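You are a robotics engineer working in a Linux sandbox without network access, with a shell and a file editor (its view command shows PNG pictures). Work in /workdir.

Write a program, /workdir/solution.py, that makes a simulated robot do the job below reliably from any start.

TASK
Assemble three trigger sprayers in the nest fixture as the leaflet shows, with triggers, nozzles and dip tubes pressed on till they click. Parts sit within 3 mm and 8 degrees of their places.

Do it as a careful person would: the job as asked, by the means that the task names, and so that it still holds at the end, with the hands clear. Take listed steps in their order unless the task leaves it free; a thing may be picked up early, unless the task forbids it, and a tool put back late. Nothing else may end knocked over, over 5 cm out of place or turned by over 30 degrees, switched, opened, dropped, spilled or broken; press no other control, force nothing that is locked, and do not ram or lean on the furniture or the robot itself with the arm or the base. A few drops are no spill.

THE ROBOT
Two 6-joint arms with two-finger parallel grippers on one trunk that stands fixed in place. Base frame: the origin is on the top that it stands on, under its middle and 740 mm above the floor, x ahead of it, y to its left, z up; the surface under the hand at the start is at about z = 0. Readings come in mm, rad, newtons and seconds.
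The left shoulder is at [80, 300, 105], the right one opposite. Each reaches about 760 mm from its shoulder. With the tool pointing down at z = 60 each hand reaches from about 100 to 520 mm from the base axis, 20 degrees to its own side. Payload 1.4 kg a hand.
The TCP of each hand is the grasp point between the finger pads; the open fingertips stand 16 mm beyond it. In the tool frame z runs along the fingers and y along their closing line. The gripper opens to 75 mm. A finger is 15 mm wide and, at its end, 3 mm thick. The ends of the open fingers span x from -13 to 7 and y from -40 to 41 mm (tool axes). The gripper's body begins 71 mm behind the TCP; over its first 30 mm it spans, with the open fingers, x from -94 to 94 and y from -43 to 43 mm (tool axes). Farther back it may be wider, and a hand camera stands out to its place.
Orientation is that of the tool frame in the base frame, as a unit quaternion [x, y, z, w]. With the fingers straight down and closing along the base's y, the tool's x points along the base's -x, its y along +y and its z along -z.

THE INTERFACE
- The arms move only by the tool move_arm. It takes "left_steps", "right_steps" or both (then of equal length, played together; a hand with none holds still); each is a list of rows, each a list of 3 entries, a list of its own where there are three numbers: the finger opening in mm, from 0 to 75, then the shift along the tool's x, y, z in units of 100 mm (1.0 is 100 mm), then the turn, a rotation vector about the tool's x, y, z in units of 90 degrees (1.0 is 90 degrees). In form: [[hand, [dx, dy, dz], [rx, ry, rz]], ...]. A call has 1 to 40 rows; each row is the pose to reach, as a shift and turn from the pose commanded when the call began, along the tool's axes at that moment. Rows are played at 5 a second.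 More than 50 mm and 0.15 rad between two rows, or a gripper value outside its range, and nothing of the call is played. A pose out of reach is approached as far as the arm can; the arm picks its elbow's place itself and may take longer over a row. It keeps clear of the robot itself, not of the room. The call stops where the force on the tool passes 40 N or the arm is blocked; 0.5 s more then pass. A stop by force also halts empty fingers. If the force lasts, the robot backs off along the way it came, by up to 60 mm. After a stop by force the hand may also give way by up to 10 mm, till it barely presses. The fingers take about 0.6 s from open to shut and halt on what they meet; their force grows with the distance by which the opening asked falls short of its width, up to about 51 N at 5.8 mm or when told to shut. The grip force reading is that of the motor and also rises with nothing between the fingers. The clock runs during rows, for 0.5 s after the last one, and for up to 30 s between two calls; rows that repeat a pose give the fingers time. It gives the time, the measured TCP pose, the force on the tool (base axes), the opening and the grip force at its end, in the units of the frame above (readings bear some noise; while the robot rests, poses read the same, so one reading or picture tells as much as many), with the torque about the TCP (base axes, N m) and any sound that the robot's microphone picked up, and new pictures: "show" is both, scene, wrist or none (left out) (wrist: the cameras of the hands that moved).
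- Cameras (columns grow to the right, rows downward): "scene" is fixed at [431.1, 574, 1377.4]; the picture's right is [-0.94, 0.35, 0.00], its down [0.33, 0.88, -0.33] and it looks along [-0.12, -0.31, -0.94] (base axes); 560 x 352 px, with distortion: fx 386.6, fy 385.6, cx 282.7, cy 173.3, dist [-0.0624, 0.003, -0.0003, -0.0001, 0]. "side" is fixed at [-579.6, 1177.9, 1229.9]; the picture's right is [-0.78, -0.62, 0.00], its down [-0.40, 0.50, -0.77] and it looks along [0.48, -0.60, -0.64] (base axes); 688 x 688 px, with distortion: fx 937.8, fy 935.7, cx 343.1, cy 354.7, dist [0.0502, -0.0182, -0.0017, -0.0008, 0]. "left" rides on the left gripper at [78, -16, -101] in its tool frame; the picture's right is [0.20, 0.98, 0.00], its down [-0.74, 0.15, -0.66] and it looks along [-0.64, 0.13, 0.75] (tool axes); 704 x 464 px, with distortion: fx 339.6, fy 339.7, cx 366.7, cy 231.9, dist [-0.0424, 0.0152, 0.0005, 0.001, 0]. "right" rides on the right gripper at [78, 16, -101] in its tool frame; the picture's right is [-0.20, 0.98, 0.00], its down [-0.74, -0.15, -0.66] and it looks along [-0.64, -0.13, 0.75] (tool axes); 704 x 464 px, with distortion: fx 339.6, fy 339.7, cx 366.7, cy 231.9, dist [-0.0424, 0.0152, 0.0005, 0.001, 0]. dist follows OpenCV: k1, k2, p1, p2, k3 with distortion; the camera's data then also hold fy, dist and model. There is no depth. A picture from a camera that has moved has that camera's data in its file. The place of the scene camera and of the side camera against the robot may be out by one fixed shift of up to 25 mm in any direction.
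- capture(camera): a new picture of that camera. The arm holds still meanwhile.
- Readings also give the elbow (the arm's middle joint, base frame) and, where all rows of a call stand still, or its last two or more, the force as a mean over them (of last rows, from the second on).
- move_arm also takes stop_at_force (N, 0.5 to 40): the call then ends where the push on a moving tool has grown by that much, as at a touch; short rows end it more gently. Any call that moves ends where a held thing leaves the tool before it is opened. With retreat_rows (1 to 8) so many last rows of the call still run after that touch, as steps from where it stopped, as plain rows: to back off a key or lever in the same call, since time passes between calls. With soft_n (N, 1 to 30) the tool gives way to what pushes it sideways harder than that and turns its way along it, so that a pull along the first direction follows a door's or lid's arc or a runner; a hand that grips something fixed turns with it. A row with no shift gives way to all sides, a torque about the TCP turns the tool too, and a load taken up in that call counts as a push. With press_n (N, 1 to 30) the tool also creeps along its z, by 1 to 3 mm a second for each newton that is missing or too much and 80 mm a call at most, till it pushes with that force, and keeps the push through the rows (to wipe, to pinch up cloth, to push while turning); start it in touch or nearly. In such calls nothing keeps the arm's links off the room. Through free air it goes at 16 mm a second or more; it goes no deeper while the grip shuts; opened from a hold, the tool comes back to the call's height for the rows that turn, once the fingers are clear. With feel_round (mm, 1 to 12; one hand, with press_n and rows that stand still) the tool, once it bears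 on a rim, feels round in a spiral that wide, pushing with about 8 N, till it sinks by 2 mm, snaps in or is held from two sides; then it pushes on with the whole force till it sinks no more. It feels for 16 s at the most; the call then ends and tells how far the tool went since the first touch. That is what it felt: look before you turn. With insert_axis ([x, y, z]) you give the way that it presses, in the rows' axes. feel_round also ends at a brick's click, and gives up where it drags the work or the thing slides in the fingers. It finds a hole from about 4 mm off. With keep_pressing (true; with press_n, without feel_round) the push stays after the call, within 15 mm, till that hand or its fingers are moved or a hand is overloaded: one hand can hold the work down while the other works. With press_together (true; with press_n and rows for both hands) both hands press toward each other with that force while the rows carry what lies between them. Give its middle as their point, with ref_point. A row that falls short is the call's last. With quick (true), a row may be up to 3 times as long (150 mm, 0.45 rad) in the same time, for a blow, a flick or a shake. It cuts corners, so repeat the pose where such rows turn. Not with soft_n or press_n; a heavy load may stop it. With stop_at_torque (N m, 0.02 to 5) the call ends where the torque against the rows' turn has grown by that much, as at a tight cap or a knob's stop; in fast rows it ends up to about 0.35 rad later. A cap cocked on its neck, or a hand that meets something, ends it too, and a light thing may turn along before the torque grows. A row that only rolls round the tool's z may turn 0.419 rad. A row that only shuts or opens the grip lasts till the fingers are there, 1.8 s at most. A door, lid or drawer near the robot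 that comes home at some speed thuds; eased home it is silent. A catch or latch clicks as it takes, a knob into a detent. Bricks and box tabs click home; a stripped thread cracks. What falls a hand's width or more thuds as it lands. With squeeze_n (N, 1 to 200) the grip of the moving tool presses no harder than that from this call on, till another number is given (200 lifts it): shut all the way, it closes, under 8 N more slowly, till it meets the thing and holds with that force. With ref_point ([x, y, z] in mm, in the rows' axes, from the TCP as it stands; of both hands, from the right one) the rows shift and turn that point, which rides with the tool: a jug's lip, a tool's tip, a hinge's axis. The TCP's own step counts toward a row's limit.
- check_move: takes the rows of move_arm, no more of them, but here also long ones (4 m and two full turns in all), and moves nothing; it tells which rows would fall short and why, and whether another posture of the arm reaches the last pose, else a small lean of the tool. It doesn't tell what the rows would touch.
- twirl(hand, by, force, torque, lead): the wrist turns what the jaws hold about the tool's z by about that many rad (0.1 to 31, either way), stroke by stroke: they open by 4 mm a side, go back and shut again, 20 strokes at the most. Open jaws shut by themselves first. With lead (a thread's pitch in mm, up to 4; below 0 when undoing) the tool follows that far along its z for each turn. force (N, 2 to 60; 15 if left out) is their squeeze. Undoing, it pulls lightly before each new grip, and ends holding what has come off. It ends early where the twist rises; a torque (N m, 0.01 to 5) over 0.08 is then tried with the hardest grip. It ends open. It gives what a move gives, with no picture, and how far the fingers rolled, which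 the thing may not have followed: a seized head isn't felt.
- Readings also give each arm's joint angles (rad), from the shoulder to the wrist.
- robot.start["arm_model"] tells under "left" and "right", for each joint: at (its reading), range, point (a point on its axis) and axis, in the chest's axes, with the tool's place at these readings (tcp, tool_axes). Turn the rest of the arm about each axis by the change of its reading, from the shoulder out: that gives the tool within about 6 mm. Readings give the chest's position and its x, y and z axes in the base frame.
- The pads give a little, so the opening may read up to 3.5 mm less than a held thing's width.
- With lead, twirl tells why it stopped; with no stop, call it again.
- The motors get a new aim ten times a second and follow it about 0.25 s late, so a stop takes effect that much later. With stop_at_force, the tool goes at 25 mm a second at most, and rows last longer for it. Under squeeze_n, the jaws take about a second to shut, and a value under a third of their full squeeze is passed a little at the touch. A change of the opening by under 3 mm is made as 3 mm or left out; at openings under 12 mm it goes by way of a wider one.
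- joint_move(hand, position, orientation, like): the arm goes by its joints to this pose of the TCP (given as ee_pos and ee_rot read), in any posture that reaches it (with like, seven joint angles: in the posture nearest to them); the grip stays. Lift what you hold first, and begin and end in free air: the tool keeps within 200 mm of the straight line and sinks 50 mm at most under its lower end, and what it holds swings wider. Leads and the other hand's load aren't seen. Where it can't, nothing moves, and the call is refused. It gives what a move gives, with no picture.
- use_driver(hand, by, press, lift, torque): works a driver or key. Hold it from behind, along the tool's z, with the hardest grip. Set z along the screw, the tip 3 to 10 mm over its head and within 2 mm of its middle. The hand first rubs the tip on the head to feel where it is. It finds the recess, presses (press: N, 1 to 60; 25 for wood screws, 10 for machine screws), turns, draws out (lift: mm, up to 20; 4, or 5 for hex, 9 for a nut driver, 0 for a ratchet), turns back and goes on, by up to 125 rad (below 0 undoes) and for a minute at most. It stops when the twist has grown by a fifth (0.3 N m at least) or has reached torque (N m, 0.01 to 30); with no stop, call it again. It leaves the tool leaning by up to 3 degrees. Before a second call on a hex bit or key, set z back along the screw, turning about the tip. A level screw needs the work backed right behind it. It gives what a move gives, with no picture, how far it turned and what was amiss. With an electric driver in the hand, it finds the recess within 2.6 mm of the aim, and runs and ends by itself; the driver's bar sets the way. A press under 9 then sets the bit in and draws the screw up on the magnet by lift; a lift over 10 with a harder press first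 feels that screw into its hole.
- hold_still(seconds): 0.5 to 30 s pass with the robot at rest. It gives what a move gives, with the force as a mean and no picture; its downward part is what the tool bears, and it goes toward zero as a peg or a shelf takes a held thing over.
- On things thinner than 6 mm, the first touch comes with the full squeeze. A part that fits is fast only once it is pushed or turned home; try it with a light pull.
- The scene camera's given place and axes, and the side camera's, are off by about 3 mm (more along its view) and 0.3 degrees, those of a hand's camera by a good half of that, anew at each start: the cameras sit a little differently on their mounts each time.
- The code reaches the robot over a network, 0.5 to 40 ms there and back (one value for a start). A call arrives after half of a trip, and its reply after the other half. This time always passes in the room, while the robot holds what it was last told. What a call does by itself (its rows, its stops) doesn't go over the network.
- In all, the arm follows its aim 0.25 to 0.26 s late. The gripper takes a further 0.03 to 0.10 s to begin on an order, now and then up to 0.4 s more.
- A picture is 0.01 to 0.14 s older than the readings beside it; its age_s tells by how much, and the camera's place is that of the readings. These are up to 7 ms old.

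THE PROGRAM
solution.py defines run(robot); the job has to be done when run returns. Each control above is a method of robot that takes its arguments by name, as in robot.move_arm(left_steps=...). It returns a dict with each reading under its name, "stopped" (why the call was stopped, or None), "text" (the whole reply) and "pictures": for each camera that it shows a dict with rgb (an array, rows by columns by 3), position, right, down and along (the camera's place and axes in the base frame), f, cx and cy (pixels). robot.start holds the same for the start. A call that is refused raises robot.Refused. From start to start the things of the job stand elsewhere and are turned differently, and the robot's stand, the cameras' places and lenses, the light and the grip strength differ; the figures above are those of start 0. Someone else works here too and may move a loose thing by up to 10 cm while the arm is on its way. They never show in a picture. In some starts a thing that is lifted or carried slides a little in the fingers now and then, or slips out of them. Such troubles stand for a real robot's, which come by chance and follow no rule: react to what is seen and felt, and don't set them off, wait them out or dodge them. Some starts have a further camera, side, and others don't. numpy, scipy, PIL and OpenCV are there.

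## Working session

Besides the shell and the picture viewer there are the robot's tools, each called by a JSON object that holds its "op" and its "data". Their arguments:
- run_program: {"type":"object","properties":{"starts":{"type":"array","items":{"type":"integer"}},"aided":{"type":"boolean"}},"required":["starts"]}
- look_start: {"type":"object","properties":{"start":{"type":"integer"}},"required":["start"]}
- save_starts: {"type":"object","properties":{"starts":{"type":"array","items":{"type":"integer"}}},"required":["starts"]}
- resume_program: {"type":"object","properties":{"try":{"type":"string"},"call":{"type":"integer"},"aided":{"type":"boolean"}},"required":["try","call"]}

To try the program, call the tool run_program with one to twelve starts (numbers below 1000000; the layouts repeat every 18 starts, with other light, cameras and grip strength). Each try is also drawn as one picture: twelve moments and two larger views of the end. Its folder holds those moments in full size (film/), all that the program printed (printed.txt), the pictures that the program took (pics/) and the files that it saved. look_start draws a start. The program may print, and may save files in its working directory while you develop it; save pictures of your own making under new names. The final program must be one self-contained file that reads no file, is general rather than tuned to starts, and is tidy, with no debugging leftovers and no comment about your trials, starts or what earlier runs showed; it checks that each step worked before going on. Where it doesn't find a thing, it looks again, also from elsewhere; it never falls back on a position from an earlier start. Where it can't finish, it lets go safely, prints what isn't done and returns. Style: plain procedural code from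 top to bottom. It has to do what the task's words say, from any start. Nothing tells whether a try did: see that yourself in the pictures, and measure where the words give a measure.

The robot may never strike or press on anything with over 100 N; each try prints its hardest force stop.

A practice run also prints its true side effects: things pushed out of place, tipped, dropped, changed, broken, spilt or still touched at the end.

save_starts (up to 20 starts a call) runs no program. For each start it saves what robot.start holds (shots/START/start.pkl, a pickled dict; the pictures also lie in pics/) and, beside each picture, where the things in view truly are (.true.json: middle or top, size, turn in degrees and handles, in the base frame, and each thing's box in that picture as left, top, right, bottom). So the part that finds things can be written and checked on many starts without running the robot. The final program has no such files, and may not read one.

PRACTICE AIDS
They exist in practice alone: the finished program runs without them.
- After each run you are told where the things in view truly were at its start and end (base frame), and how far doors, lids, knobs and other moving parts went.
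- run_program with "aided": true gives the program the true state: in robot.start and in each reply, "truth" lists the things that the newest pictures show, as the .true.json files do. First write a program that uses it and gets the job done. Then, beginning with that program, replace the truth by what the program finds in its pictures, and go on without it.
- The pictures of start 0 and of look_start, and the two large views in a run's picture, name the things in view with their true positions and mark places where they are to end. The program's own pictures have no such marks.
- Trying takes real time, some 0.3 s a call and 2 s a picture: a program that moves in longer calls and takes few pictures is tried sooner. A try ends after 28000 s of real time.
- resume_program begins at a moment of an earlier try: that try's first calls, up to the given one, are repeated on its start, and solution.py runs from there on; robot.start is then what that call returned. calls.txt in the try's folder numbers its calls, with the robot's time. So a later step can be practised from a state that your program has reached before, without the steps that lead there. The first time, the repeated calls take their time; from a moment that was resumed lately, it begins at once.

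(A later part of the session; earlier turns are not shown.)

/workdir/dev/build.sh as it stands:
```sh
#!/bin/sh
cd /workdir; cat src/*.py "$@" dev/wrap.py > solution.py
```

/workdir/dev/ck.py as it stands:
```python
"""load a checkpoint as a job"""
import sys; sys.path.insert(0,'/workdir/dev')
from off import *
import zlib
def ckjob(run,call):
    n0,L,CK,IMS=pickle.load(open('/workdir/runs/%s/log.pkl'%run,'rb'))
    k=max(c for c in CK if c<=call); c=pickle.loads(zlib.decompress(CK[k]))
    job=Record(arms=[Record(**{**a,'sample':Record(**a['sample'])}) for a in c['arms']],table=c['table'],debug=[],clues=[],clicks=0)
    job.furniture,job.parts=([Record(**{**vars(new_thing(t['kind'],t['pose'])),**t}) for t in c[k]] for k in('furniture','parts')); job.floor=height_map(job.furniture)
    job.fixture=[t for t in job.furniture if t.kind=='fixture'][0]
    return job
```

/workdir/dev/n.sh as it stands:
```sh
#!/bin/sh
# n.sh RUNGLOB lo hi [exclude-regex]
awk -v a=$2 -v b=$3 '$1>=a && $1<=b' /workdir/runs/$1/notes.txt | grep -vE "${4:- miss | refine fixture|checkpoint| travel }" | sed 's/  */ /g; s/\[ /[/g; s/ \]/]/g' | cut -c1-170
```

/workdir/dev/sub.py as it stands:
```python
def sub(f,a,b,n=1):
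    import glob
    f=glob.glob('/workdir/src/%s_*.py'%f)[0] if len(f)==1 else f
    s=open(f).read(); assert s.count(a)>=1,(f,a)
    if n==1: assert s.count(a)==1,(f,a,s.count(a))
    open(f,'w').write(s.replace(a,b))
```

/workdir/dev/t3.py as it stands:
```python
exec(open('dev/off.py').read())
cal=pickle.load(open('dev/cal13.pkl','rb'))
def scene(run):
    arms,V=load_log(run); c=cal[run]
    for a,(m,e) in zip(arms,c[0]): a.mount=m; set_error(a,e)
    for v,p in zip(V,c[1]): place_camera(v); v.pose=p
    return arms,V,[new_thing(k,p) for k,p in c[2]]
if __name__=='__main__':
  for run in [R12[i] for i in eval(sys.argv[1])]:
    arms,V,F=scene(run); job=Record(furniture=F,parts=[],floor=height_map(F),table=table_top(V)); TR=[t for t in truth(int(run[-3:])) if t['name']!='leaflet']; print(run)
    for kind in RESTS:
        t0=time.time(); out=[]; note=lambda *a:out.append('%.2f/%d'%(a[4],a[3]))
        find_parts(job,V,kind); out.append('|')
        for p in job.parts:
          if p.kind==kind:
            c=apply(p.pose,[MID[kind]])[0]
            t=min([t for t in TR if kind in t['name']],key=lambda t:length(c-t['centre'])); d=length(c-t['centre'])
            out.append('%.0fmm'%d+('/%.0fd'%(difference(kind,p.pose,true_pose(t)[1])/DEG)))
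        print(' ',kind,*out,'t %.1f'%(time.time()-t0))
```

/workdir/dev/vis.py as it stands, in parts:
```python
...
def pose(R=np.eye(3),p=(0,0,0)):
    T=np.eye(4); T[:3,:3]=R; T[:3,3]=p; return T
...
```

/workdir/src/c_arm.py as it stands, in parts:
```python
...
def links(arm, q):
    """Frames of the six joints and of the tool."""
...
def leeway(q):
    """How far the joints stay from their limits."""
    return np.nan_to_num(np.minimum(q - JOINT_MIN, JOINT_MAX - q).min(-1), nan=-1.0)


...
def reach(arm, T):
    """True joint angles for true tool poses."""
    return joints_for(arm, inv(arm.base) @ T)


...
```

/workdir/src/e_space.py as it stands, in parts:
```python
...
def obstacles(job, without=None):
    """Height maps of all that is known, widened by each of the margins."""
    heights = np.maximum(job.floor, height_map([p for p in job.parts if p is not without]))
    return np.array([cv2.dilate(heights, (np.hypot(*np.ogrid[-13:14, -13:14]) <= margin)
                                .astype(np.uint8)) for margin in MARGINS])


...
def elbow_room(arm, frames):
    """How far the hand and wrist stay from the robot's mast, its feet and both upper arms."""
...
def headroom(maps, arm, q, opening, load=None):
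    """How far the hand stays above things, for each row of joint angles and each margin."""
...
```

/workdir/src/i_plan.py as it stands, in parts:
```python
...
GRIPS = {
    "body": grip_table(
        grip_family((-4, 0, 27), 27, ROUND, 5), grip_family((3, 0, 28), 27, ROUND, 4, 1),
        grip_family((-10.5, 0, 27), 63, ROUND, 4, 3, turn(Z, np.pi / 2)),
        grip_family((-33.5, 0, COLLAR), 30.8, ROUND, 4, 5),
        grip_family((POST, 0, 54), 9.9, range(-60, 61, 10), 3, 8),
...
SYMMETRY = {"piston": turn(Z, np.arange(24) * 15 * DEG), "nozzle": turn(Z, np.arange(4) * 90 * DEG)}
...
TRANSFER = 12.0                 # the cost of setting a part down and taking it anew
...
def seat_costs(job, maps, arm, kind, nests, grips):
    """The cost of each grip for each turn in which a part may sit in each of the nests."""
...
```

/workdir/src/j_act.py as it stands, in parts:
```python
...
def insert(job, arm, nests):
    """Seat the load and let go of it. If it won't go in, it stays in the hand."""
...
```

```bash
cd /workdir && python3 - <<'EOF'
import sys; sys.path.insert(0,'/workdir/dev')
from sub import sub
sub('i','''    direct = np.array([seat_costs(''','''    if kind == "tube" and part.pose[Z, 3] > 15:
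        take += 3 * TRANSFER * (grips.tolls < 3)    # the rack's post crowds the grips that seat it
    direct = np.array([seat_costs(''')
EOF
sed -i '/print(clear_nests/d' /tmp/a.py; OMP_NUM_THREADS=1 python3 /tmp/a.py | tail -n +5; OMP_NUM_THREADS=1 python3 dev/t6.py 'range(0,10)' | sed 's/.*| tub/tub/'
```

```text
up   [0.48 0.48 0.48 0.49 0.5  0.5  0.5  0.5  0.5  0.5  0.5  0.5  0.5  0.51 0.51 0.51 0.51 0.51 0.51 0.51 0.52 0.53 0.53 0.54 0.54 0.54 0.54 0.55 0.56 0.56 0.56]
seat [0.49 0.5  0.5  0.5  0.51 0.52 0.52 0.52 0.52 0.53 0.53 0.53 0.54 0.57]
down [1.   1.   1.   1.   1.01 1.02 1.03 1.03 1.04 1.04 1.04 1.07 1.07]
side [[0.45658558412667727, 0.9859898686408997], [0.11100774132659347, 1.168811559677124], [0.1203628551510921, 1.2086855173110962], [-0.44572905062436724, 0.6012248992919922], [0.6616657198378064, 0.9828134179115295], [0.6571906334553544, 0.9583012461662292], [0.10521752835601972, 1.147233247756958], [0.11590828547830699, 1.159475326538086]]
0.5630085815961985
tub l23(10>12) L4 l25(10>12) L5 l25(10>12) L5 t2 | 
tub l23(9>12) L5 l25(10>12) L5 l25(0>2) L5 t2 | 
tub l24(10>12) L4 l25(0>2) L4 l26(0>2) L5 t2 | 
tub l23(10>12) L4 l25(10>12) L4 l25(10>12) L4 t2 | 
tub l25(9>12) L4 l25(10>12) L5 l25(9>12) L5 t2 | 
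tub l23(10>12) L4 l25(9>12) L5 l25(10>12) L5 t2 | 
tub l22(9>12) L4 l23(9>12) L4 l23(9>12) L4 t2 | 
tub l23(9>12) L4 l23(9>12) L4 l25(10>12) L5 t2 | 
tub l22(10>12) L4 l23(10>12) L4 l24(10>12) L5 t2 | 
tub l23(9>12) L4 l23(9>12) L4 l24(9>12) L4 t2 | 
```

```bash
cd /workdir && dev/build.sh && python3 -c "import ast;ast.parse(open('solution.py').read())"
```

```text
(no output)
```

{"op": "run_program", "data": {"starts": [72,73,74,78,79,82,83,84,85,86,87,89], "aided": true}}

```text
start 72: the program ran to its end; ended at 966 s after 625 calls; force stops 0; side effects: none; picture: runs/021_start72/film.png
truly, at the start (base frame, mm): sprayer body middle [438.0, 565.0, 35.0], turned 78.0 degrees; pump piston middle [153.0, 13.0, 10.0], turned 55.0 degrees; sprayer body middle [196.0, 475.0, 32.0], turned -29.0 degrees; pump piston middle [197.0, -158.0, 10.0], turned 154.0 degrees; sprayer body middle [521.0, 382.0, 35.0], turned -60.0 degrees; pump piston middle [208.0, -277.0, 10.0], turned 22.0 degrees; blue trigger middle [309.0, -120.0, 15.0], turned -128.0 degrees; blue nozzle middle [313.0, -41.0, 8.0], turned -167.0 degrees; dip tube middle [285.0, 384.0, 20.0], turned -90.0 degrees; blue trigger middle [167.0, -233.0, 7.0], turned 168.0 degrees; blue nozzle middle [271.0, 90.0, 8.0], turned 3.0 degrees; dip tube middle [285.0, 336.0, 20.0], turned -90.0 degrees; blue trigger middle [144.0, -36.0, 7.0], turned -158.0 degrees; blue nozzle middle [335.0, 102.0, 8.0], turned 151.0 degrees; dip tube middle [285.0, 288.0, 20.0], turned -90.0 degrees; leaflet middle [611.0, 116.0, 133.0], turned -94.0 degrees
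truly, at the end (base frame, mm): sprayer body middle [422.0, 15.0, 51.0], turned -90.0 degrees; pump piston middle [417.0, 184.0, 61.0], turned 119.0 degrees; sprayer body middle [422.0, 100.0, 51.0], turned -90.0 degrees; pump piston middle [417.0, 15.0, 61.0], turned 158.0 degrees; sprayer body middle [422.0, 185.0, 51.0], turned -90.0 degrees; pump piston middle [418.0, 100.0, 61.0], turned -123.0 degrees; blue trigger middle [420.0, 185.0, 76.0], turned -90.0 degrees; blue nozzle middle [435.0, 185.0, 84.0], turned -90.0 degrees; dip tube middle [344.0, 15.0, 45.0], turned -90.0 degrees; blue trigger middle [420.0, 15.0, 76.0], turned -90.0 degrees; blue nozzle middle [435.0, 100.0, 84.0], turned -1.0 degrees; dip tube middle [344.0, 100.0, 45.0], turned -90.0 degrees; blue trigger middle [420.0, 100.0, 76.0], turned -90.0 degrees; blue nozzle middle [435.0, 15.0, 84.0], turned 179.0 degrees; dip tube middle [344.0, 185.0, 45.0], turned -90.0 degrees
VERDICT OK ['0.5053201', '0.5170183', '0.6425195']
calls 624 pics 140 cpu 66 RETRY:165,496,504

start 73: the program ran to its end; ended at 865 s after 541 calls; force stops 0; side effects: none; picture: runs/021_start73/film.png
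truly, at the start (base frame, mm): sprayer body middle [273.0, 480.0, 35.0], turned -16.0 degrees; pump piston middle [235.0, -32.0, 10.0], turned -114.0 degrees; sprayer body middle [505.0, 516.0, 35.0], turned 115.0 degrees; pump piston middle [419.0, -214.0, 10.0], turned 39.0 degrees; sprayer body middle [155.0, 186.0, 35.0], turned -59.0 degrees; pump piston middle [257.0, -120.0, 18.0], turned 148.0 degrees; blue trigger middle [168.0, -134.0, 7.0], turned 100.0 degrees; blue nozzle middle [284.0, 188.0, 8.0], turned 105.0 degrees; dip tube middle [235.0, 384.0, 20.0], turned -90.0 degrees; blue trigger middle [252.0, 21.0, 7.0], turned 135.0 degrees; blue nozzle middle [127.0, -260.0, 8.0], turned 70.0 degrees; dip tube middle [235.0, 336.0, 20.0], turned -90.0 degrees; blue trigger middle [469.0, -235.0, 7.0], turned 152.0 degrees; blue nozzle middle [143.0, 39.0, 8.0], turned -115.0 degrees; dip tube middle [235.0, 288.0, 20.0], turned -90.0 degrees; leaflet middle [564.0, 56.0, 133.0], turned -99.0 degrees
truly, at the end (base frame, mm): sprayer body middle [372.0, 184.0, 51.0], turned -90.0 degrees; pump piston middle [367.0, 185.0, 61.0], turned -50.0 degrees; sprayer body middle [372.0, 15.0, 51.0], turned -90.0 degrees; pump piston middle [367.0, 15.0, 61.0], turned 20.0 degrees; sprayer body middle [372.0, 100.0, 51.0], turned -90.0 degrees; pump piston middle [367.0, 101.0, 61.0], turned -141.0 degrees; blue trigger middle [370.0, 185.0, 76.0], turned -90.0 degrees; blue nozzle middle [385.0, 184.0, 84.0], turned 89.0 degrees; dip tube middle [294.0, 15.0, 45.0], turned -90.0 degrees; blue trigger middle [370.0, 15.0, 76.0], turned -91.0 degrees; blue nozzle middle [127.0, -260.0, 8.0], turned 70.0 degrees; dip tube middle [235.0, 336.0, 20.0], turned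 -90.0 degrees; blue trigger middle [370.0, 100.0, 76.0], turned -89.0 degrees; blue nozzle middle [385.0, 15.0, 84.0], turned -180.0 degrees; dip tube middle [294.0, 184.0, 45.0], turned -90.0 degrees
Not done: the sprayer in nest 2 lacks its nozzle, tube.
VERDICT ('BAD', 3, [('nozzle', None), ('tube', None)]) ['0.5053394', '0.49625522', '0.517262']
calls 540 pics 124 cpu 67 RETRY:224 MAKE ROOM:438

start 74: the program ran to its end; ended at 983 s after 637 calls; force stops 0; side effects: none; picture: runs/021_start74/film.png
truly, at the start (base frame, mm): sprayer body middle [166.0, 508.0, 35.0], turned -42.0 degrees; pump piston middle [465.0, -107.0, 10.0], turned 174.0 degrees; sprayer body middle [230.0, 282.0, 35.0], turned 20.0 degrees; sprayer body middle [306.0, 611.0, 35.0], turned 151.0 degrees; pump piston middle [495.0, 35.0, 10.0], turned -114.0 degrees; blue trigger middle [534.0, -183.0, 7.0], turned 23.0 degrees; blue nozzle middle [254.0, -221.0, 8.0], turned -73.0 degrees; dip tube middle [285.0, 484.0, 20.0], turned -90.0 degrees; blue trigger middle [496.0, 113.0, 7.0], turned 23.0 degrees; blue nozzle middle [315.0, -113.0, 16.0], turned -35.0 degrees; dip tube middle [285.0, 436.0, 20.0], turned -90.0 degrees; blue trigger middle [93.0, -134.0, 7.0], turned -107.0 degrees; blue nozzle middle [281.0, -158.0, 16.0], turned 136.0 degrees; dip tube middle [285.0, 388.0, 20.0], turned -90.0 degrees; leaflet middle [645.0, 150.0, 133.0], turned -94.0 degrees
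truly, at the end (base frame, mm): sprayer body middle [422.0, 285.0, 51.0], turned -90.0 degrees; pump piston middle [417.0, 285.0, 61.0], turned -136.0 degrees; sprayer body middle [422.0, 199.0, 51.0], turned -90.0 degrees; pump piston middle [417.0, 115.0, 61.0], turned -149.0 degrees; sprayer body middle [422.0, 115.0, 51.0], turned -90.0 degrees; pump piston middle [417.0, 199.0, 61.0], turned -107.0 degrees; blue trigger middle [420.0, 285.0, 76.0], turned -90.0 degrees; blue nozzle middle [435.0, 115.0, 84.0], turned -91.0 degrees; dip tube middle [344.0, 115.0, 45.0], turned -90.0 degrees; blue trigger middle [420.0, 115.0, 76.0], turned -90.0 degrees; blue nozzle middle [435.0, 285.0, 84.0], turned -1.0 degrees; dip tube middle [344.0, 285.0, 45.0], turned -90.0 degrees; blue trigger middle [420.0, 199.0, 76.0], turned -90.0 degrees; blue nozzle middle [435.0, 199.0, 84.0], turned 179.0 degrees; dip tube middle [344.0, 199.0, 45.0], turned -90.0 degrees
VERDICT OK ['0.49299857', '0.49692184', '0.50539196']
calls 636 pics 141 cpu 55 FAILED:225,343 SLID:409 out of reach:225

start 78: the program ran to its end; ended at 978 s after 656 calls; force stops 0; side effects: none; picture: runs/021_start78/film.png
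truly, at the start (base frame, mm): sprayer body middle [325.0, 297.0, 35.0], turned 4.0 degrees; pump piston middle [459.0, -8.0, 10.0], turned 74.0 degrees; sprayer body middle [512.0, 465.0, 35.0], turned 150.0 degrees; pump piston middle [319.0, 157.0, 10.0], turned 105.0 degrees; sprayer body middle [198.0, 255.0, 35.0], turned -162.0 degrees; pump piston middle [388.0, -23.0, 18.0], turned -62.0 degrees; blue trigger middle [174.0, -224.0, 7.0], turned 82.0 degrees; blue nozzle middle [206.0, 67.0, 8.0], turned -80.0 degrees; dip tube middle [285.0, 484.0, 20.0], turned -90.0 degrees; blue trigger middle [530.0, -163.0, 7.0], turned 111.0 degrees; blue nozzle middle [503.0, -111.0, 8.0], turned 136.0 degrees; dip tube middle [285.0, 436.0, 20.0], turned -90.0 degrees; blue trigger middle [280.0, -97.0, 15.0], turned 139.0 degrees; blue nozzle middle [301.0, 79.0, 8.0], turned -177.0 degrees; dip tube middle [285.0, 388.0, 20.0], turned -90.0 degrees; leaflet middle [603.0, 154.0, 133.0], turned -89.0 degrees
truly, at the end (base frame, mm): sprayer body middle [422.0, 284.0, 51.0], turned -90.0 degrees; pump piston middle [417.0, 115.0, 61.0], turned 140.0 degrees; sprayer body middle [422.0, 115.0, 51.0], turned -90.0 degrees; pump piston middle [417.0, 284.0, 61.0], turned 136.0 degrees; sprayer body middle [422.0, 201.0, 51.0], turned -90.0 degrees; pump piston middle [418.0, 200.0, 61.0], turned -16.0 degrees; blue trigger middle [420.0, 115.0, 76.0], turned -90.0 degrees; blue nozzle middle [435.0, 284.0, 84.0], turned -1.0 degrees; dip tube middle [344.0, 201.0, 45.0], turned -90.0 degrees; blue trigger middle [420.0, 285.0, 76.0], turned -91.0 degrees; blue nozzle middle [435.0, 115.0, 84.0], turned 179.0 degrees; dip tube middle [344.0, 115.0, 45.0], turned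 -90.0 degrees; blue trigger middle [420.0, 201.0, 76.0], turned -90.0 degrees; blue nozzle middle [435.0, 201.0, 84.0], turned -90.0 degrees; dip tube middle [344.0, 284.0, 45.0], turned -90.0 degrees
VERDICT OK ['0.5168532', '0.5194023', '0.52331823']
calls 655 pics 146 cpu 55 RETRY:565 SLID:183,256 PUT ASIDE:183,566 WEDGED:507,558 STOP:564

start 79: the program ran to its end; ended at 774 s after 503 calls; force stops 0; side effects: none; picture: runs/021_start79/film.png
truly, at the start (base frame, mm): sprayer body middle [319.0, 191.0, 35.0], turned 35.0 degrees; pump piston middle [170.0, -336.0, 10.0], turned -15.0 degrees; sprayer body middle [180.0, 46.0, 35.0], turned 56.0 degrees; pump piston middle [260.0, 151.0, 10.0], turned -168.0 degrees; sprayer body middle [311.0, 78.0, 35.0], turned 0.0 degrees; pump piston middle [535.0, -239.0, 10.0], turned 71.0 degrees; blue trigger middle [500.0, -265.0, 7.0], turned 167.0 degrees; blue nozzle middle [325.0, 8.0, 8.0], turned -157.0 degrees; dip tube middle [285.0, 384.0, 20.0], turned -90.0 degrees; blue trigger middle [107.0, -188.0, 7.0], turned -118.0 degrees; blue nozzle middle [323.0, -194.0, 16.0], turned -180.0 degrees; dip tube middle [285.0, 336.0, 20.0], turned -90.0 degrees; blue trigger middle [429.0, -60.0, 13.0], turned -156.0 degrees; blue nozzle middle [307.0, -110.0, 16.0], turned 92.0 degrees; dip tube middle [285.0, 288.0, 20.0], turned -90.0 degrees; leaflet middle [623.0, 42.0, 133.0], turned -99.0 degrees
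truly, at the end (base frame, mm): sprayer body middle [422.0, 185.0, 51.0], turned -90.0 degrees; pump piston middle [417.0, 100.0, 61.0], turned -172.0 degrees; sprayer body middle [422.0, 100.0, 51.0], turned -90.0 degrees; pump piston middle [418.0, 185.0, 61.0], turned -149.0 degrees; sprayer body middle [422.0, 15.0, 51.0], turned -90.0 degrees; pump piston middle [418.0, 15.0, 61.0], turned 56.0 degrees; blue trigger middle [420.0, 185.0, 76.0], turned -91.0 degrees; blue nozzle middle [435.0, 100.0, 84.0], turned 180.0 degrees; dip tube middle [285.0, 384.0, 20.0], turned -90.0 degrees; blue trigger middle [107.0, -188.0, 7.0], turned -118.0 degrees; blue nozzle middle [323.0, -194.0, 16.0], turned -180.0 degrees; dip tube middle [344.0, 100.0, 45.0], turned -90.0 degrees; blue trigger middle [420.0, 100.0, 76.0], turned -90.0 degrees; blue nozzle middle [435.0, 185.0, 84.0], turned 89.0 degrees; dip tube middle [344.0, 185.0, 45.0], turned -90.0 degrees
Not done: the sprayer in nest 1 lacks its trigger, nozzle, tube.
VERDICT ('BAD', 3, [('trigger', None), ('nozzle', None), ('tube', None)]) ['0.54156834', '0.55623573', '0.6567545']
calls 502 pics 116 cpu 54 RETRY:190,199 PUT ASIDE:341 MAKE ROOM:330,330,349

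start 82: the program ran to its end; ended at 977 s after 632 calls; force stops 0; side effects: none; picture: runs/021_start82/film.png
truly, at the start (base frame, mm): sprayer body middle [592.0, 396.0, 35.0], turned -75.0 degrees; sprayer body middle [288.0, 564.0, 32.0], turned -177.0 degrees; pump piston middle [182.0, -248.0, 10.0], turned -149.0 degrees; sprayer body middle [205.0, 30.0, 35.0], turned 131.0 degrees; pump piston middle [293.0, -327.0, 10.0], turned 67.0 degrees; blue trigger middle [220.0, -264.0, 8.0], turned 116.0 degrees; blue nozzle middle [487.0, -122.0, 8.0], turned -7.0 degrees; dip tube middle [285.0, 384.0, 20.0], turned -90.0 degrees; blue trigger middle [308.0, 113.0, 7.0], turned -130.0 degrees; blue nozzle middle [490.0, -86.0, 8.0], turned 94.0 degrees; dip tube middle [285.0, 336.0, 20.0], turned -90.0 degrees; blue trigger middle [501.0, -232.0, 7.0], turned -88.0 degrees; blue nozzle middle [182.0, -176.0, 8.0], turned -89.0 degrees; dip tube middle [285.0, 288.0, 20.0], turned -90.0 degrees; leaflet middle [645.0, 59.0, 133.0], turned -96.0 degrees
truly, at the end (base frame, mm): sprayer body middle [422.0, 185.0, 51.0], turned -90.0 degrees; pump piston middle [417.0, 15.0, 61.0], turned -63.0 degrees; sprayer body middle [422.0, 15.0, 51.0], turned -90.0 degrees; pump piston middle [417.0, 185.0, 61.0], turned 59.0 degrees; sprayer body middle [422.0, 100.0, 51.0], turned -90.0 degrees; pump piston middle [418.0, 100.0, 61.0], turned 98.0 degrees; blue trigger middle [420.0, 15.0, 76.0], turned -90.0 degrees; blue nozzle middle [435.0, 100.0, 84.0], turned 90.0 degrees; dip tube middle [344.0, 15.0, 45.0], turned -90.0 degrees; blue trigger middle [420.0, 100.0, 76.0], turned -90.0 degrees; blue nozzle middle [435.0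, 15.0, 84.0], turned 91.0 degrees; dip tube middle [344.0, 100.0, 45.0], turned -90.0 degrees; blue trigger middle [420.0, 185.0, 76.0], turned -91.0 degrees; blue nozzle middle [435.0, 185.0, 84.0], turned -1.0 degrees; dip tube middle [344.0, 185.0, 45.0], turned -90.0 degrees
VERDICT OK ['0.5108017', '0.51825786', '0.536853']
calls 631 pics 141 cpu 68 RETRY:191

start 83: the program ran to its end; ended at 948 s after 633 calls; force stops 0; side effects: none; picture: runs/021_start83/film.png
truly, at the start (base frame, mm): sprayer body middle [303.0, 562.0, 35.0], turned 12.0 degrees; pump piston middle [295.0, 153.0, 10.0], turned 142.0 degrees; sprayer body middle [323.0, 301.0, 35.0], turned 129.0 degrees; pump piston middle [467.0, -67.0, 10.0], turned 84.0 degrees; sprayer body middle [299.0, 102.0, 35.0], turned 88.0 degrees; pump piston middle [159.0, 235.0, 10.0], turned -82.0 degrees; blue trigger middle [98.0, 85.0, 7.0], turned -97.0 degrees; blue nozzle middle [160.0, 31.0, 8.0], turned -129.0 degrees; dip tube middle [285.0, 484.0, 20.0], turned -90.0 degrees; blue trigger middle [336.0, -259.0, 7.0], turned -140.0 degrees; blue nozzle middle [358.0, 97.0, 8.0], turned 156.0 degrees; dip tube middle [285.0, 436.0, 20.0], turned -90.0 degrees; blue trigger middle [204.0, -203.0, 7.0], turned -31.0 degrees; blue nozzle middle [223.0, 99.0, 8.0], turned -172.0 degrees; dip tube middle [285.0, 388.0, 20.0], turned -90.0 degrees; leaflet middle [639.0, 146.0, 133.0], turned -97.0 degrees
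truly, at the end (base frame, mm): sprayer body middle [422.0, 285.0, 51.0], turned -90.0 degrees; pump piston middle [417.0, 285.0, 61.0], turned 179.0 degrees; sprayer body middle [422.0, 114.0, 51.0], turned -90.0 degrees; pump piston middle [417.0, 200.0, 61.0], turned 120.0 degrees; sprayer body middle [422.0, 199.0, 51.0], turned -90.0 degrees; pump piston middle [418.0, 114.0, 61.0], turned 151.0 degrees; blue trigger middle [420.0, 200.0, 76.0], turned -91.0 degrees; blue nozzle middle [435.0, 285.0, 84.0], turned -90.0 degrees; dip tube middle [344.0, 114.0, 45.0], turned -90.0 degrees; blue trigger middle [420.0, 285.0, 76.0], turned -90.0 degrees; blue nozzle middle [435.0, 114.0, 84.0], turned -90.0 degrees; dip tube middle [344.0, 200.0, 45.0], turned -90.0 degrees; blue trigger middle [420.0, 114.0, 76.0], turned -90.0 degrees; blue nozzle middle [435.0, 199.0, 84.0], turned -91.0 degrees; dip tube middle [344.0, 285.0, 45.0], turned -90.0 degrees
VERDICT OK ['0.51581526', '0.5490801', '0.5896935']
calls 632 pics 142 cpu 52 PUT ASIDE:55 MAKE ROOM:43

start 84: the program ran to its end; ended at 978 s after 632 calls; force stops 0; side effects: none; picture: runs/021_start84/film.png
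truly, at the start (base frame, mm): sprayer body middle [348.0, 92.0, 35.0], turned 144.0 degrees; pump piston middle [272.0, -71.0, 10.0], turned -100.0 degrees; sprayer body middle [254.0, 153.0, 35.0], turned -48.0 degrees; pump piston middle [446.0, -218.0, 10.0], turned -151.0 degrees; sprayer body middle [291.0, 443.0, 35.0], turned 178.0 degrees; pump piston middle [527.0, -291.0, 10.0], turned 144.0 degrees; blue trigger middle [223.0, -252.0, 7.0], turned -13.0 degrees; blue nozzle middle [329.0, -68.0, 8.0], turned 137.0 degrees; dip tube middle [285.0, 334.0, 20.0], turned -90.0 degrees; blue trigger middle [172.0, 127.0, 7.0], turned -148.0 degrees; blue nozzle middle [260.0, 80.0, 8.0], turned -143.0 degrees; dip tube middle [285.0, 286.0, 20.0], turned -90.0 degrees; blue trigger middle [308.0, -360.0, 7.0], turned -97.0 degrees; blue nozzle middle [289.0, 33.0, 8.0], turned -100.0 degrees; dip tube middle [285.0, 238.0, 20.0], turned -90.0 degrees; leaflet middle [618.0, 9.0, 133.0], turned -87.0 degrees
truly, at the end (base frame, mm): sprayer body middle [422.0, 50.0, 51.0], turned -90.0 degrees; pump piston middle [418.0, 135.0, 61.0], turned -30.0 degrees; sprayer body middle [422.0, 134.0, 51.0], turned -90.0 degrees; pump piston middle [417.0, 50.0, 61.0], turned -160.0 degrees; sprayer body middle [422.0, -35.0, 51.0], turned -90.0 degrees; pump piston middle [417.0, -35.0, 61.0], turned 147.0 degrees; blue trigger middle [420.0, 50.0, 76.0], turned -90.0 degrees; blue nozzle middle [435.0, 50.0, 84.0], turned 179.0 degrees; dip tube middle [344.0, 50.0, 45.0], turned -90.0 degrees; blue trigger middle [420.0, 135.0, 76.0], turned -90.0 degrees; blue nozzle middle [435.0, 134.0, 84.0], turned -91.0 degrees; dip tube middle [344.0, 135.0, 45.0],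 turned -90.0 degrees; blue trigger middle [420.0, -35.0, 76.0], turned -90.0 degrees; blue nozzle middle [435.0, -35.0, 84.0], turned -179.0 degrees; dip tube middle [344.0, -35.0, 45.0], turned -90.0 degrees
VERDICT OK ['0.52635115', '0.5499395', '0.5306571']
calls 631 pics 140 cpu 62 RETRY:490,499,609 WEDGED:608

start 85: the program ran to its end; ended at 1506 s after 957 calls; force stops 0; side effects: none; picture: runs/021_start85/film.png
truly, at the start (base frame, mm): sprayer body middle [312.0, 564.0, 35.0], turned -164.0 degrees; pump piston middle [343.0, 64.0, 10.0], turned -75.0 degrees; sprayer body middle [213.0, 151.0, 35.0], turned 13.0 degrees; pump piston middle [484.0, -48.0, 10.0], turned 55.0 degrees; sprayer body middle [561.0, 390.0, 35.0], turned 19.0 degrees; pump piston middle [102.0, -41.0, 10.0], turned -107.0 degrees; blue trigger middle [329.0, -322.0, 7.0], turned -1.0 degrees; blue nozzle middle [236.0, 234.0, 8.0], turned -150.0 degrees; dip tube middle [285.0, 434.0, 20.0], turned -90.0 degrees; blue trigger middle [167.0, -68.0, 7.0], turned -52.0 degrees; blue nozzle middle [122.0, 71.0, 8.0], turned 1.0 degrees; dip tube middle [285.0, 386.0, 20.0], turned -90.0 degrees; blue trigger middle [296.0, 98.0, 7.0], turned -14.0 degrees; blue nozzle middle [509.0, -118.0, 8.0], turned 13.0 degrees; dip tube middle [285.0, 338.0, 20.0], turned -90.0 degrees; leaflet middle [631.0, 124.0, 133.0], turned -87.0 degrees
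truly, at the end (base frame, mm): sprayer body middle [422.0, 234.0, 51.0], turned -90.0 degrees; pump piston middle [417.0, 234.0, 61.0], turned -36.0 degrees; sprayer body middle [421.0, 65.0, 51.0], turned -92.0 degrees; pump piston middle [417.0, 150.0, 61.0], turned 80.0 degrees; sprayer body middle [422.0, 149.0, 51.0], turned -90.0 degrees; pump piston middle [416.0, 65.0, 61.0], turned 95.0 degrees; blue trigger middle [420.0, 235.0, 76.0], turned -91.0 degrees; blue nozzle middle [435.0, 234.0, 84.0], turned 180.0 degrees; dip tube middle [344.0, 149.0, 45.0], turned -90.0 degrees; blue trigger middle [420.0, 150.0, 76.0], turned -90.0 degrees; blue nozzle middle [434.0, 65.0, 84.0], turned 87.0 degrees; dip tube middle [344.0, 68.0, 45.0], turned -92.0 degrees; blue trigger middle [420.0, 65.0, 76.0], turned -92.0 degrees; blue nozzle middle [435.0, 149.0, 84.0], turned 90.0 degrees; dip tube middle [344.0, 234.0, 45.0], turned -91.0 degrees
VERDICT ('BAD', 3, [('tube', ([344.0, 68.0, 45.0], 91, -92.0))]) ['0.56668615', '0.5495', '0.53698224']
calls 956 pics 210 cpu 88 FORGET:331,620 RETRY:94,202,505,515,525,533,543,550,559,567,692,701,711,721,731,740,798,808,818,828,838,848,906,916,925,934 PUT ASIDE:395,568 MAKE ROOM:384 WEDGED:93,691,710,720,730,797,807,817,827,837,847,915 STOP:330,619

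start 86: the program ran to its end; ended at 875 s after 566 calls; force stops 0; side effects: none; picture: runs/021_start86/film.png
truly, at the start (base frame, mm): sprayer body middle [285.0, 450.0, 35.0], turned -56.0 degrees; sprayer body middle [471.0, 539.0, 35.0], turned 89.0 degrees; pump piston middle [275.0, -335.0, 10.0], turned 172.0 degrees; sprayer body middle [269.0, 557.0, 35.0], turned 40.0 degrees; pump piston middle [326.0, -52.0, 10.0], turned -120.0 degrees; blue trigger middle [274.0, 180.0, 7.0], turned -128.0 degrees; blue nozzle middle [110.0, -145.0, 8.0], turned -158.0 degrees; dip tube middle [285.0, 384.0, 20.0], turned -90.0 degrees; blue trigger middle [238.0, 90.0, 7.0], turned -179.0 degrees; blue nozzle middle [335.0, 114.0, 8.0], turned 126.0 degrees; dip tube middle [285.0, 336.0, 20.0], turned -90.0 degrees; blue trigger middle [318.0, 50.0, 7.0], turned 175.0 degrees; blue nozzle middle [151.0, 96.0, 8.0], turned -119.0 degrees; dip tube middle [285.0, 288.0, 20.0], turned -90.0 degrees; leaflet middle [630.0, 96.0, 133.0], turned -96.0 degrees
truly, at the end (base frame, mm): sprayer body middle [422.0, 185.0, 51.0], turned -90.0 degrees; pump piston middle [417.0, 100.0, 61.0], turned 121.0 degrees; sprayer body middle [422.0, 15.0, 51.0], turned -90.0 degrees; pump piston middle [417.0, 15.0, 61.0], turned -146.0 degrees; sprayer body middle [422.0, 100.0, 51.0], turned -90.0 degrees; pump piston middle [417.0, 185.0, 61.0], turned -71.0 degrees; blue trigger middle [420.0, 15.0, 76.0], turned -90.0 degrees; blue nozzle middle [435.0, 15.0, 84.0], turned -1.0 degrees; dip tube middle [344.0, 15.0, 45.0], turned -90.0 degrees; blue trigger middle [420.0, 185.0, 76.0], turned -90.0 degrees; blue nozzle middle [435.0,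 100.0, 84.0], turned 180.0 degrees; dip tube middle [344.0, 99.0, 45.0], turned -91.0 degrees; blue trigger middle [420.0, 99.0, 76.0], turned -89.0 degrees; blue nozzle middle [435.0, 185.0, 84.0], turned -90.0 degrees; dip tube middle [344.0, 185.0, 45.0], turned -90.0 degrees
VERDICT OK ['0.53691703', '0.5147589', '0.6547347']
calls 565 pics 130 cpu 53

start 87: the program ran to its end; ended at 1344 s after 753 calls; force stops 0; side effects: none; picture: runs/021_start87/film.png
truly, at the start (base frame, mm): sprayer body middle [461.0, 463.0, 35.0], turned 153.0 degrees; pump piston middle [121.0, 91.0, 10.0], turned -18.0 degrees; sprayer body middle [188.0, 196.0, 35.0], turned -177.0 degrees; pump piston middle [225.0, 22.0, 10.0], turned 72.0 degrees; sprayer body middle [262.0, 476.0, 39.0], turned 72.0 degrees; pump piston middle [196.0, -8.0, 10.0], turned 83.0 degrees; blue trigger middle [428.0, -309.0, 7.0], turned 116.0 degrees; blue nozzle middle [59.0, -74.0, 8.0], turned 129.0 degrees; dip tube middle [185.0, 384.0, 20.0], turned -90.0 degrees; blue trigger middle [332.0, -123.0, 7.0], turned -162.0 degrees; blue nozzle middle [332.0, -58.0, 8.0], turned 35.0 degrees; dip tube middle [185.0, 336.0, 20.0], turned -90.0 degrees; blue trigger middle [242.0, 216.0, 7.0], turned 169.0 degrees; blue nozzle middle [-21.0, -127.0, 8.0], turned 134.0 degrees; dip tube middle [185.0, 288.0, 20.0], turned -90.0 degrees; leaflet middle [498.0, -10.0, 133.0], turned -99.0 degrees
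truly, at the end (base frame, mm): sprayer body middle [322.0, 15.0, 51.0], turned -90.0 degrees; pump piston middle [317.0, 14.0, 61.0], turned -103.0 degrees; sprayer body middle [322.0, 100.0, 51.0], turned -90.0 degrees; pump piston middle [317.0, 100.0, 61.0], turned 138.0 degrees; sprayer body middle [322.0, 185.0, 51.0], turned -90.0 degrees; pump piston middle [318.0, 185.0, 61.0], turned 150.0 degrees; blue trigger middle [320.0, 15.0, 76.0], turned -91.0 degrees; blue nozzle middle [335.0, 15.0, 84.0], turned -89.0 degrees; dip tube middle [244.0, 185.0, 45.0], turned -90.0 degrees; blue trigger middle [320.0, 100.0, 76.0], turned -90.0 degrees; blue nozzle middle [335.0, 185.0, 84.0], turned 89.0 degrees; dip tube middle [244.0, 15.0, 45.0], turned -91.0 degrees; blue trigger middle [320.0, 185.0, 76.0], turned -90.0 degrees; blue nozzle middle [335.0, 100.0, 84.0], turned -91.0 degrees; dip tube middle [244.0, 100.0, 45.0], turned -90.0 degrees
VERDICT OK ['0.518243', '0.5364514', '0.5113268']
calls 752 pics 191 cpu 136 FORGET:511,518,713 RETRY:585,594,652,661 WEDGED:660 STOP:510,712

start 89: the program ran to its end; ended at 1168 s after 747 calls; force stops 0; side effects: none; picture: runs/021_start89/film.png
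truly, at the start (base frame, mm): sprayer body middle [311.0, 224.0, 35.0], turned -70.0 degrees; pump piston middle [387.0, -206.0, 18.0], turned 34.0 degrees; sprayer body middle [333.0, 597.0, 32.0], turned 93.0 degrees; pump piston middle [148.0, -207.0, 10.0], turned 174.0 degrees; sprayer body middle [507.0, 477.0, 35.0], turned -9.0 degrees; pump piston middle [240.0, 189.0, 10.0], turned -114.0 degrees; blue trigger middle [184.0, -16.0, 7.0], turned -94.0 degrees; blue nozzle middle [408.0, -26.0, 16.0], turned -151.0 degrees; dip tube middle [285.0, 434.0, 20.0], turned -90.0 degrees; blue trigger middle [148.0, -129.0, 7.0], turned 31.0 degrees; blue nozzle middle [322.0, 9.0, 8.0], turned -74.0 degrees; dip tube middle [285.0, 386.0, 20.0], turned -90.0 degrees; blue trigger middle [196.0, 152.0, 7.0], turned 46.0 degrees; blue nozzle middle [287.0, -217.0, 16.0], turned 13.0 degrees; dip tube middle [285.0, 338.0, 20.0], turned -90.0 degrees; leaflet middle [617.0, 155.0, 133.0], turned -81.0 degrees
truly, at the end (base frame, mm): sprayer body middle [422.0, 235.0, 51.0], turned -90.0 degrees; pump piston middle [417.0, 64.0, 61.0], turned 22.0 degrees; sprayer body middle [422.0, 65.0, 51.0], turned -90.0 degrees; pump piston middle [417.0, 150.0, 61.0], turned 35.0 degrees; sprayer body middle [422.0, 150.0, 51.0], turned -90.0 degrees; pump piston middle [417.0, 235.0, 61.0], turned -120.0 degrees; blue trigger middle [420.0, 150.0, 76.0], turned -89.0 degrees; blue nozzle middle [435.0, 150.0, 84.0], turned -91.0 degrees; dip tube middle [344.0, 65.0, 45.0], turned -90.0 degrees; blue trigger middle [420.0, 235.0, 76.0], turned -90.0 degrees; blue nozzle middle [435.0, 65.0, 84.0], turned -1.0 degrees; dip tube middle [344.0, 150.0, 45.0], turned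 -90.0 degrees; blue trigger middle [420.0, 65.0, 76.0], turned -90.0 degrees; blue nozzle middle [435.0, 235.0, 84.0], turned 89.0 degrees; dip tube middle [344.0, 235.0, 45.0], turned -90.0 degrees
VERDICT OK ['0.50468165', '0.50944215', '0.5080071']
calls 746 pics 168 cpu 61 RETRY:269,277,285,295,302,310,318,328,468,664,674 SLID:561 PUT ASIDE:329 WEDGED:663,673,683
```

```bash
cd /workdir && cat > /tmp/a.py <<'EOF'
import sys; sys.path.insert(0,'/workdir/dev')
from ck import *
for run,call,kind in (('021_start73',438,'nozzle'),('021_start79',349,'trigger'),('021_start74',222,None)):
    job=ckjob(run,call)
    for p in job.parts:
        if p.kind==kind and p.nest is None:
            print(run,p.pose[:3,3]); maps=obstacles(job,p); g=GRIPS[kind]
            tools=((p.pose@SYMMETRY.get(kind,np.eye(4)[None]))[:,None]@g.poses).reshape(-1,4,4); tools=tools[tools[:,2,2]<-.3]
            for arm in job.arms:
                q=reach(arm,tools); sl=leeway(q-arm.error[:6]); ok=sl>-0.1
                if not ok.any(): print(arm.name,'none',sl.max()); continue
                er=elbow_room(arm,links(arm,q[ok])); hr=headroom(maps,arm,q[ok],27)[:,0]
                o=np.argsort(-np.minimum(hr,1)-np.minimum(sl[ok],.04)*100)[:6]
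                for k in o: print(arm.name,'slack %.2f elbow %.0f head %.1f'%(sl[ok][k],er[k],hr[k]),tools[ok][k][:3,2],q[ok][k])
EOF
OMP_NUM_THREADS=1 python3 /tmp/a.py; dev/n.sh 021_start74 215 228; dev/n.sh 021_start74 335 346
```

```text
021_start73 [ 127.57 -259.03    0.3 ]
left slack 1.07 elbow -31 head -31.1 [-0.27 -0.77 -0.57] [ 1.32  0.65  1.65 -0.03  1.09 -0.36]
left slack 1.07 elbow -31 head -31.1 [-0.27 -0.77 -0.57] [ 1.32  0.65  1.65 -0.03  1.09 -0.36]
left slack 1.07 elbow -32 head -32.9 [-0.27 -0.77 -0.57] [ 1.32  0.65  1.65 -0.03  1.09 -0.36]
left slack 1.07 elbow -32 head -32.9 [-0.27 -0.77 -0.57] [ 1.32  0.65  1.65 -0.03  1.09 -0.36]
left slack 0.99 elbow -20 head -49.2 [-0.3  -0.85 -0.42] [ 1.29  0.64  1.84 -0.38  1.01 -0.29]
left slack 0.99 elbow -20 head -49.2 [-0.3  -0.85 -0.42] [ 1.29  0.64  1.84 -0.38  1.01 -0.29]
right slack 0.45 elbow -40 head -16.4 [-0.54  0.19 -0.82] [-0.01  0.08  2.5   1.17  1.39  0.27]
right slack 0.45 elbow -40 head -16.4 [-0.54  0.19 -0.82] [-0.01  0.08  2.5   1.17  1.39  0.27]
right slack 0.46 elbow -42 head -17.6 [-0.54  0.19 -0.82] [-0.01  0.08  2.51  1.16  1.39  0.27]
right slack 0.46 elbow -42 head -17.6 [-0.54  0.19 -0.82] [-0.01  0.08  2.51  1.16  1.39  0.27]
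right slack 0.42 elbow -35 head -17.8 [-0.67  0.24 -0.71] [-0.04  0.29  2.43  1.2   1.37  0.21]
right slack 0.42 elbow -35 head -17.8 [-0.67  0.24 -0.71] [-0.04  0.29  2.43  1.2   1.37  0.21]
021_start79 [ 123.8  -198.43    4.62]
left slack 0.16 elbow -1 head -2.7 [ 0.54 -0.31 -0.78] [ 1.77  0.65  1.68  0.57  2.18 -1.95]
left slack 0.12 elbow -10 head -8.7 [ 0.54 -0.31 -0.78] [ 1.74  0.66  1.66  0.55  2.17 -2.  ]
left slack 0.07 elbow -15 head -13.6 [ 0.63 -0.36 -0.69] [ 1.74  0.67  1.71  0.42  2.3  -2.04]
left slack 0.11 elbow -15 head -13.6 [ 0.28 -0.16 -0.95] [ 1.67  0.67  1.46  0.88  1.84 -2.01]
left slack 0.07 elbow -15 head -14.2 [ 0.63 -0.36 -0.69] [ 1.74  0.68  1.71  0.41  2.3  -2.05]
left slack 0.08 elbow -17 head -16.4 [ 0.52 -0.29 -0.8 ] [ 1.7   0.66  1.61  0.6   2.13 -2.03]
right slack 0.29 elbow -7 head -5.9 [-0.68  0.48 -0.55] [ 0.25  0.34  2.35  1.24  0.88 -1.06]
right slack 0.23 elbow 14 head -5.9 [-0.77  0.33 -0.55] [ 0.36  0.43  2.26  1.29  0.95 -1.03]
right slack 0.17 elbow 22 head -6.6 [-0.83  0.17 -0.53] [ 0.47  0.51  2.18  1.36  1.01 -1.01]
right slack 0.03 elbow -1 head -6.9 [-0.87  0.   -0.5 ] [0.27 0.44 2.29 1.45 1.33 1.98]
right slack -0.01 elbow 16 head -7.2 [-0.88 -0.16 -0.45] [0.39 0.52 2.21 1.52 1.39 2.02]
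right slack 0.42 elbow -14 head -13.3 [-0.6   0.34 -0.73] [0.13 0.25 2.44 1.11 1.14 0.5 ]
215 in 8.18 [-0.7 0.7 8.4] [0. 0.5 1.1]
216 in 5.34 [-0.2 1.4 4.6] [-0.1 -1. 1.3]
217 in 2.50 [-0.3 0.9 2.6] [-0.3 -0.2 -0.4]
217 FED piston (0, 0) 2.56 [-0.3 -0.2 -0.4]
222 refine body 0.66 379.76 [0.7 0.5 -0. 0.1 -0.1 0.6]
222 refine body 0.64 383.28 [0.8 0.3 -0.3 0.5 -0.7 0.3]
222 body 0.66 0.64 0.34
222 refine piston 0.75 44.39 [-0. -0.3 0. 0.9 -0.1 0.1]
222 result piston 0.75 [-0. -0.3 0. 0.9 -0.1 0.1]
222 dot 0.70 0.50539196
222 PLAN trigger [111.6 -139.3 4.8] left 11.30 False
224 refine trigger 0.89 124.71 [-0.6 -1.1 0.1 0. -0.2 0.2]
224 belief 0.75
225 REPLY None ["left hand out of reach, approached as far as the arm can: row 2 (row 2: the arm would meet the robot's body; short by 6.0 mm and 0.0 rad)"]
225 FAILED PICK False
226 PLAN trigger [526.7 -164.7 4.7] right 16.47 True
335 refine trigger 0.74 113.05 [0.3 0.2 0. -0.1 -0.1 0.3]
335 belief 0.66
338 refine trigger 0.82 129.95 [0.2 0.3 0.2 -0.3 -0.1 0.2]
342 no grip 0.82 0.00 16.70
343 FAILED PICK True
344 PLAN trigger [488.9 131.4 4.6] left 40.23 True
346 refine trigger 0.71 136.23 [-0.1 -0.2 0. 0. -0.1 -0.3]
346 belief 0.65
```

```bash
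cd /workdir && ls -t dev | head -40 | tr '\n' ' '; grep -l check_move dev/* runs/*/solution.py 2>/dev/null | head; ls runs | tr '\n' ' ' | sed 's/_start/s/g'
```

```text
wrap.py sub.py fed.py ck.py sl.py pr.py t6.py t9.py bodyp.pkl body.pkl t8.py x_body.py calls.py slides.py tr.py t7.py n.sh off.py x_probe.py ov.py x_joint.py joints.py t5.py t4.py t3.py t.py cal13.pkl t2.py cal12.pkl exp.py mock.py build.sh cal3.pkl th_stat.pkl mstat.py cal0.pkl lin2.py lin.pkl lin.py cal2.pkl dev/x_body.py
dev/x_probe.py
runs/016_start21/solution.py
runs/019_start21/solution.py
runs/019_start22/solution.py
002s1 003s0 004s0 005s0 005s19 006s0 006s18 006s36 007s18 007s54 008s16 008s8 008s9 009s16 009s8 009s9 010s0 010s18 011s110 011s112 011s113 011s115 011s116 011s117 011s118 011s123 011s124 012s126 012s127 012s129 012s131 012s132 012s137 012s138 012s139 012s140 012s143 013s21 015s21 016s21 017s20 017s21 017s22 018s20 018s21 018s22 019s21 019s22 020s20 020s22 020s23 020s26 020s27 020s34 021s72 021s73 021s74 021s78 021s79 021s82 021s83 021s84 021s85 021s86 021s87 021s89 
```

```bash
cd /workdir && cat dev/x_body.py; cat dev/t8.py dev/t9.py | cut -c1-260
```

```text
def run(robot):
    import pickle
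    job = Record(robot=robot, reply=robot.start, clicks=0,
                 arms=[new_arm("left", 1, robot.start), new_arm("right", -1, robot.start)])
    for arm in job.arms:
        follow(job, arm, [posture(arm, 0, 260, 150, 5), posture(arm, *PARKED)], rest=0)
    arm = job.arms[0]
    follow(job, arm, [posture(arm, -30, 260, 150, 5)])
    rng = np.random.default_rng(int(abs(robot.start["left_ee_pos"][0]) * 10 + robot.start["left_ee_pos"][1] * 1000))
    out = []
    while len(out) < 260:
        other = len(out) % 4 == 3
        centre = np.array([60, -300]) if other else np.zeros(2)
        az = (rng.uniform(10, 110) if other else rng.uniform(-70, 100)) * DEG
        z = rng.choice([15, 20, 30, 45, 70, 100, 130, 160])
        lean, roll, side = rng.uniform(-20, 55), rng.uniform(-110, 110), rng.normal() * 12
        poses = []
        for r in np.arange(234, 40, -6):
            p = centre + r * np.array([np.cos(az), np.sin(az)])
            poses.append(shift(*p, z) @ turn(Z, np.arctan2(p[1] - 300, p[0] - 60)) @ turn(Y, np.pi - lean * DEG) @ turn(X, side * DEG) @ turn(Z, roll * DEG))
        poses = np.array(poses)
        ok = leeway(joints_for(arm, poses)) > 0.03
        if ok.sum() < 22:
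            continue
        poses = poses[ok]
        lead = tool_at(arm, np.linspace(arm.q, joints_for(arm, poses[0]), 7)[1:-1])
        steps = [gap(inv(arm.aim) @ T, np.eye(4)) for T in [*lead, *poses]]
        opening = float(rng.choice([20, 75]))
        try:
            text = robot._r.check_move(left_steps=[[opening, (s[:3] / 100).tolist(), (s[3:] / (90 * DEG)).tolist()] for s in steps])["text"]
        except robot.Refused as e:
            text = "REFUSED " + str(e)
        out.append((poses, opening, other, text))
    pickle.dump(out, open("body.pkl", "wb"))
    print(out[0][3][:600])
import sys; sys.path.insert(0,'/workdir/dev')
from off import *
import re,collections
from scipy.optimize import minimize
D=sum([pickle.load(open(f,'rb')) for f in glob.glob('/workdir/runs/019_*/body.pkl')],[])
why=collections.Counter(); S=[]
for poses,op,other,text in D:
    m=re.search(r'fall short: row ([\d, ]+) \(row \d+: ([^;]*)',text)
    why[other,m.group(2) if m else text[:40]]+=1
    if 'REFUSED' in text: continue
    bad=set(map(int,m.group(1).split(','))) if m else set()
    if bad and min(bad)<6: continue
    for k,T in enumerate(poses):
        if bad and k+6>min(bad)+4 and min(bad)>6: break
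        S.append((T,op,other,k+6 in bad,m.group(2) if m else ''))
print(why)
T=np.array([s[0] for s in S]); op=np.array([s[1] for s in S]); oth=np.array([s[2] for s in S]); y=np.array([s[3] for s in S]); w=np.array([s[4] for s in S])
arm=Record(side=1); q=joints_for(arm,T); F=links(arm,q)
pickle.dump((T,op,oth,y,w,q),open('/workdir/dev/body.pkl','wb'))
first=np.flatnonzero(y[1:]&~y[:-1]&(length(T[1:,:3,3]-T[:-1,:3,3])<7))+1
for name in set(w[first]):
    print(name)
    for i in first[w[first]==name][:22]:
        print(' tcp',T[i,:3,3].round(),'cam',apply(T[i],[(85,0,-110)])[0].round(),'back',apply(T[i],[(-90,0,-80)])[0].round(),'wrist',F[4][i,:3,3].round(),op[i],q[i].round(1))
import sys; sys.path.insert(0,'/workdir/dev')
from off import *
from scipy.optimize import minimize
T,op,oth,y,w,q=pickle.load(open('/workdir/dev/body.pkl','rb'))
k=(T[:,1,3]>-150); T,y,q,w,op=T[k],y[k],q[k],w[k],op[k]
F=links(Record(side=1),q)
near=np.convolve(np.abs(np.diff(y.astype(int),prepend=0)),np.ones(9),'same')>0; sub=near|(np.arange(len(y))%3==0)
def seg(P,a,b):
    d=b-a; t=np.clip(((P-a)*d).sum(-1)/(d*d).sum(-1),0,1); return length(P-a-t[...,None]*d)
def dist(p,s=slice(None)):
    S=p[12:].reshape(-1,4); P=apply(T[s],S[:,:3]); r=S[:,3]
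    A=np.array
    m1=(A([p[0],0,0]),A([p[1],0,p[2]])); m2=(m1[1],A([p[3],0,400]))
    W=np.stack([F[3][s][:,:3,3],F[4][s][:,:3,3]],1)
    return np.hstack([seg(P,*m1)-r-p[4],seg(P,*m2)-r-p[5],seg(W,*m2)-p[6],
        seg(P,A([60,300,0.]),A([60,300,p[7]]))-r-p[8],seg(P,apply(F[1][s],[(p[9],0,0)]),apply(F[1][s],[(p[10],0,264)]))-r-p[11]])
def loss(p,s):
    D=dist(p,sub); d=-s*np.log(np.exp(-D.clip(-80,300)/s).sum(1)); z=np.where(y[sub],d,-d)/s
    return -np.log(0.002+1/(1+np.exp(z.clip(-50,50)))).sum()+((p-p0)**2).sum()/200
p=p0=np.r_[0,0,100,-105,60,50,90, 110,60,0,0,50, 86,-16,-110,25, -75,35,-70,30,-75,-35,-70,30, -5,20,-20,35,-5,-20,-20,35, -40,0,-130,55].astype(float)
for s in (6,3): r=minimize(loss,p,args=(s,),method='L-BFGS-B',options=dict(maxiter=60,eps=1e-3)); p=r.x
d=dist(p).min(1); print(round(r.fun),p[:12].round(),p[12:].reshape(-1,4).round().tolist(),((d<0)!=y).mean(),np.bincount(dist(p).argmin(1)[y]))
for lo,hi in zip([-99,-20,-10,-5,0,5,10,20,40],[-20,-10,-5,0,5,10,20,40,999]): m=(d>lo)&(d<=hi); print(lo,hi,m.sum(),y[m].mean().round(3),[y[m&(op==o)].mean().round(2) for o in (20,75)])
for i in np.flatnonzero(y&(d>12))[::3][:8]: print(T[i,:3,3].round(),apply(T[i],[(85,0,-110)])[0].round(),F[3][i,:3,3].round(),q[i].round(1),w[i][-8:],d[i].round())
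```

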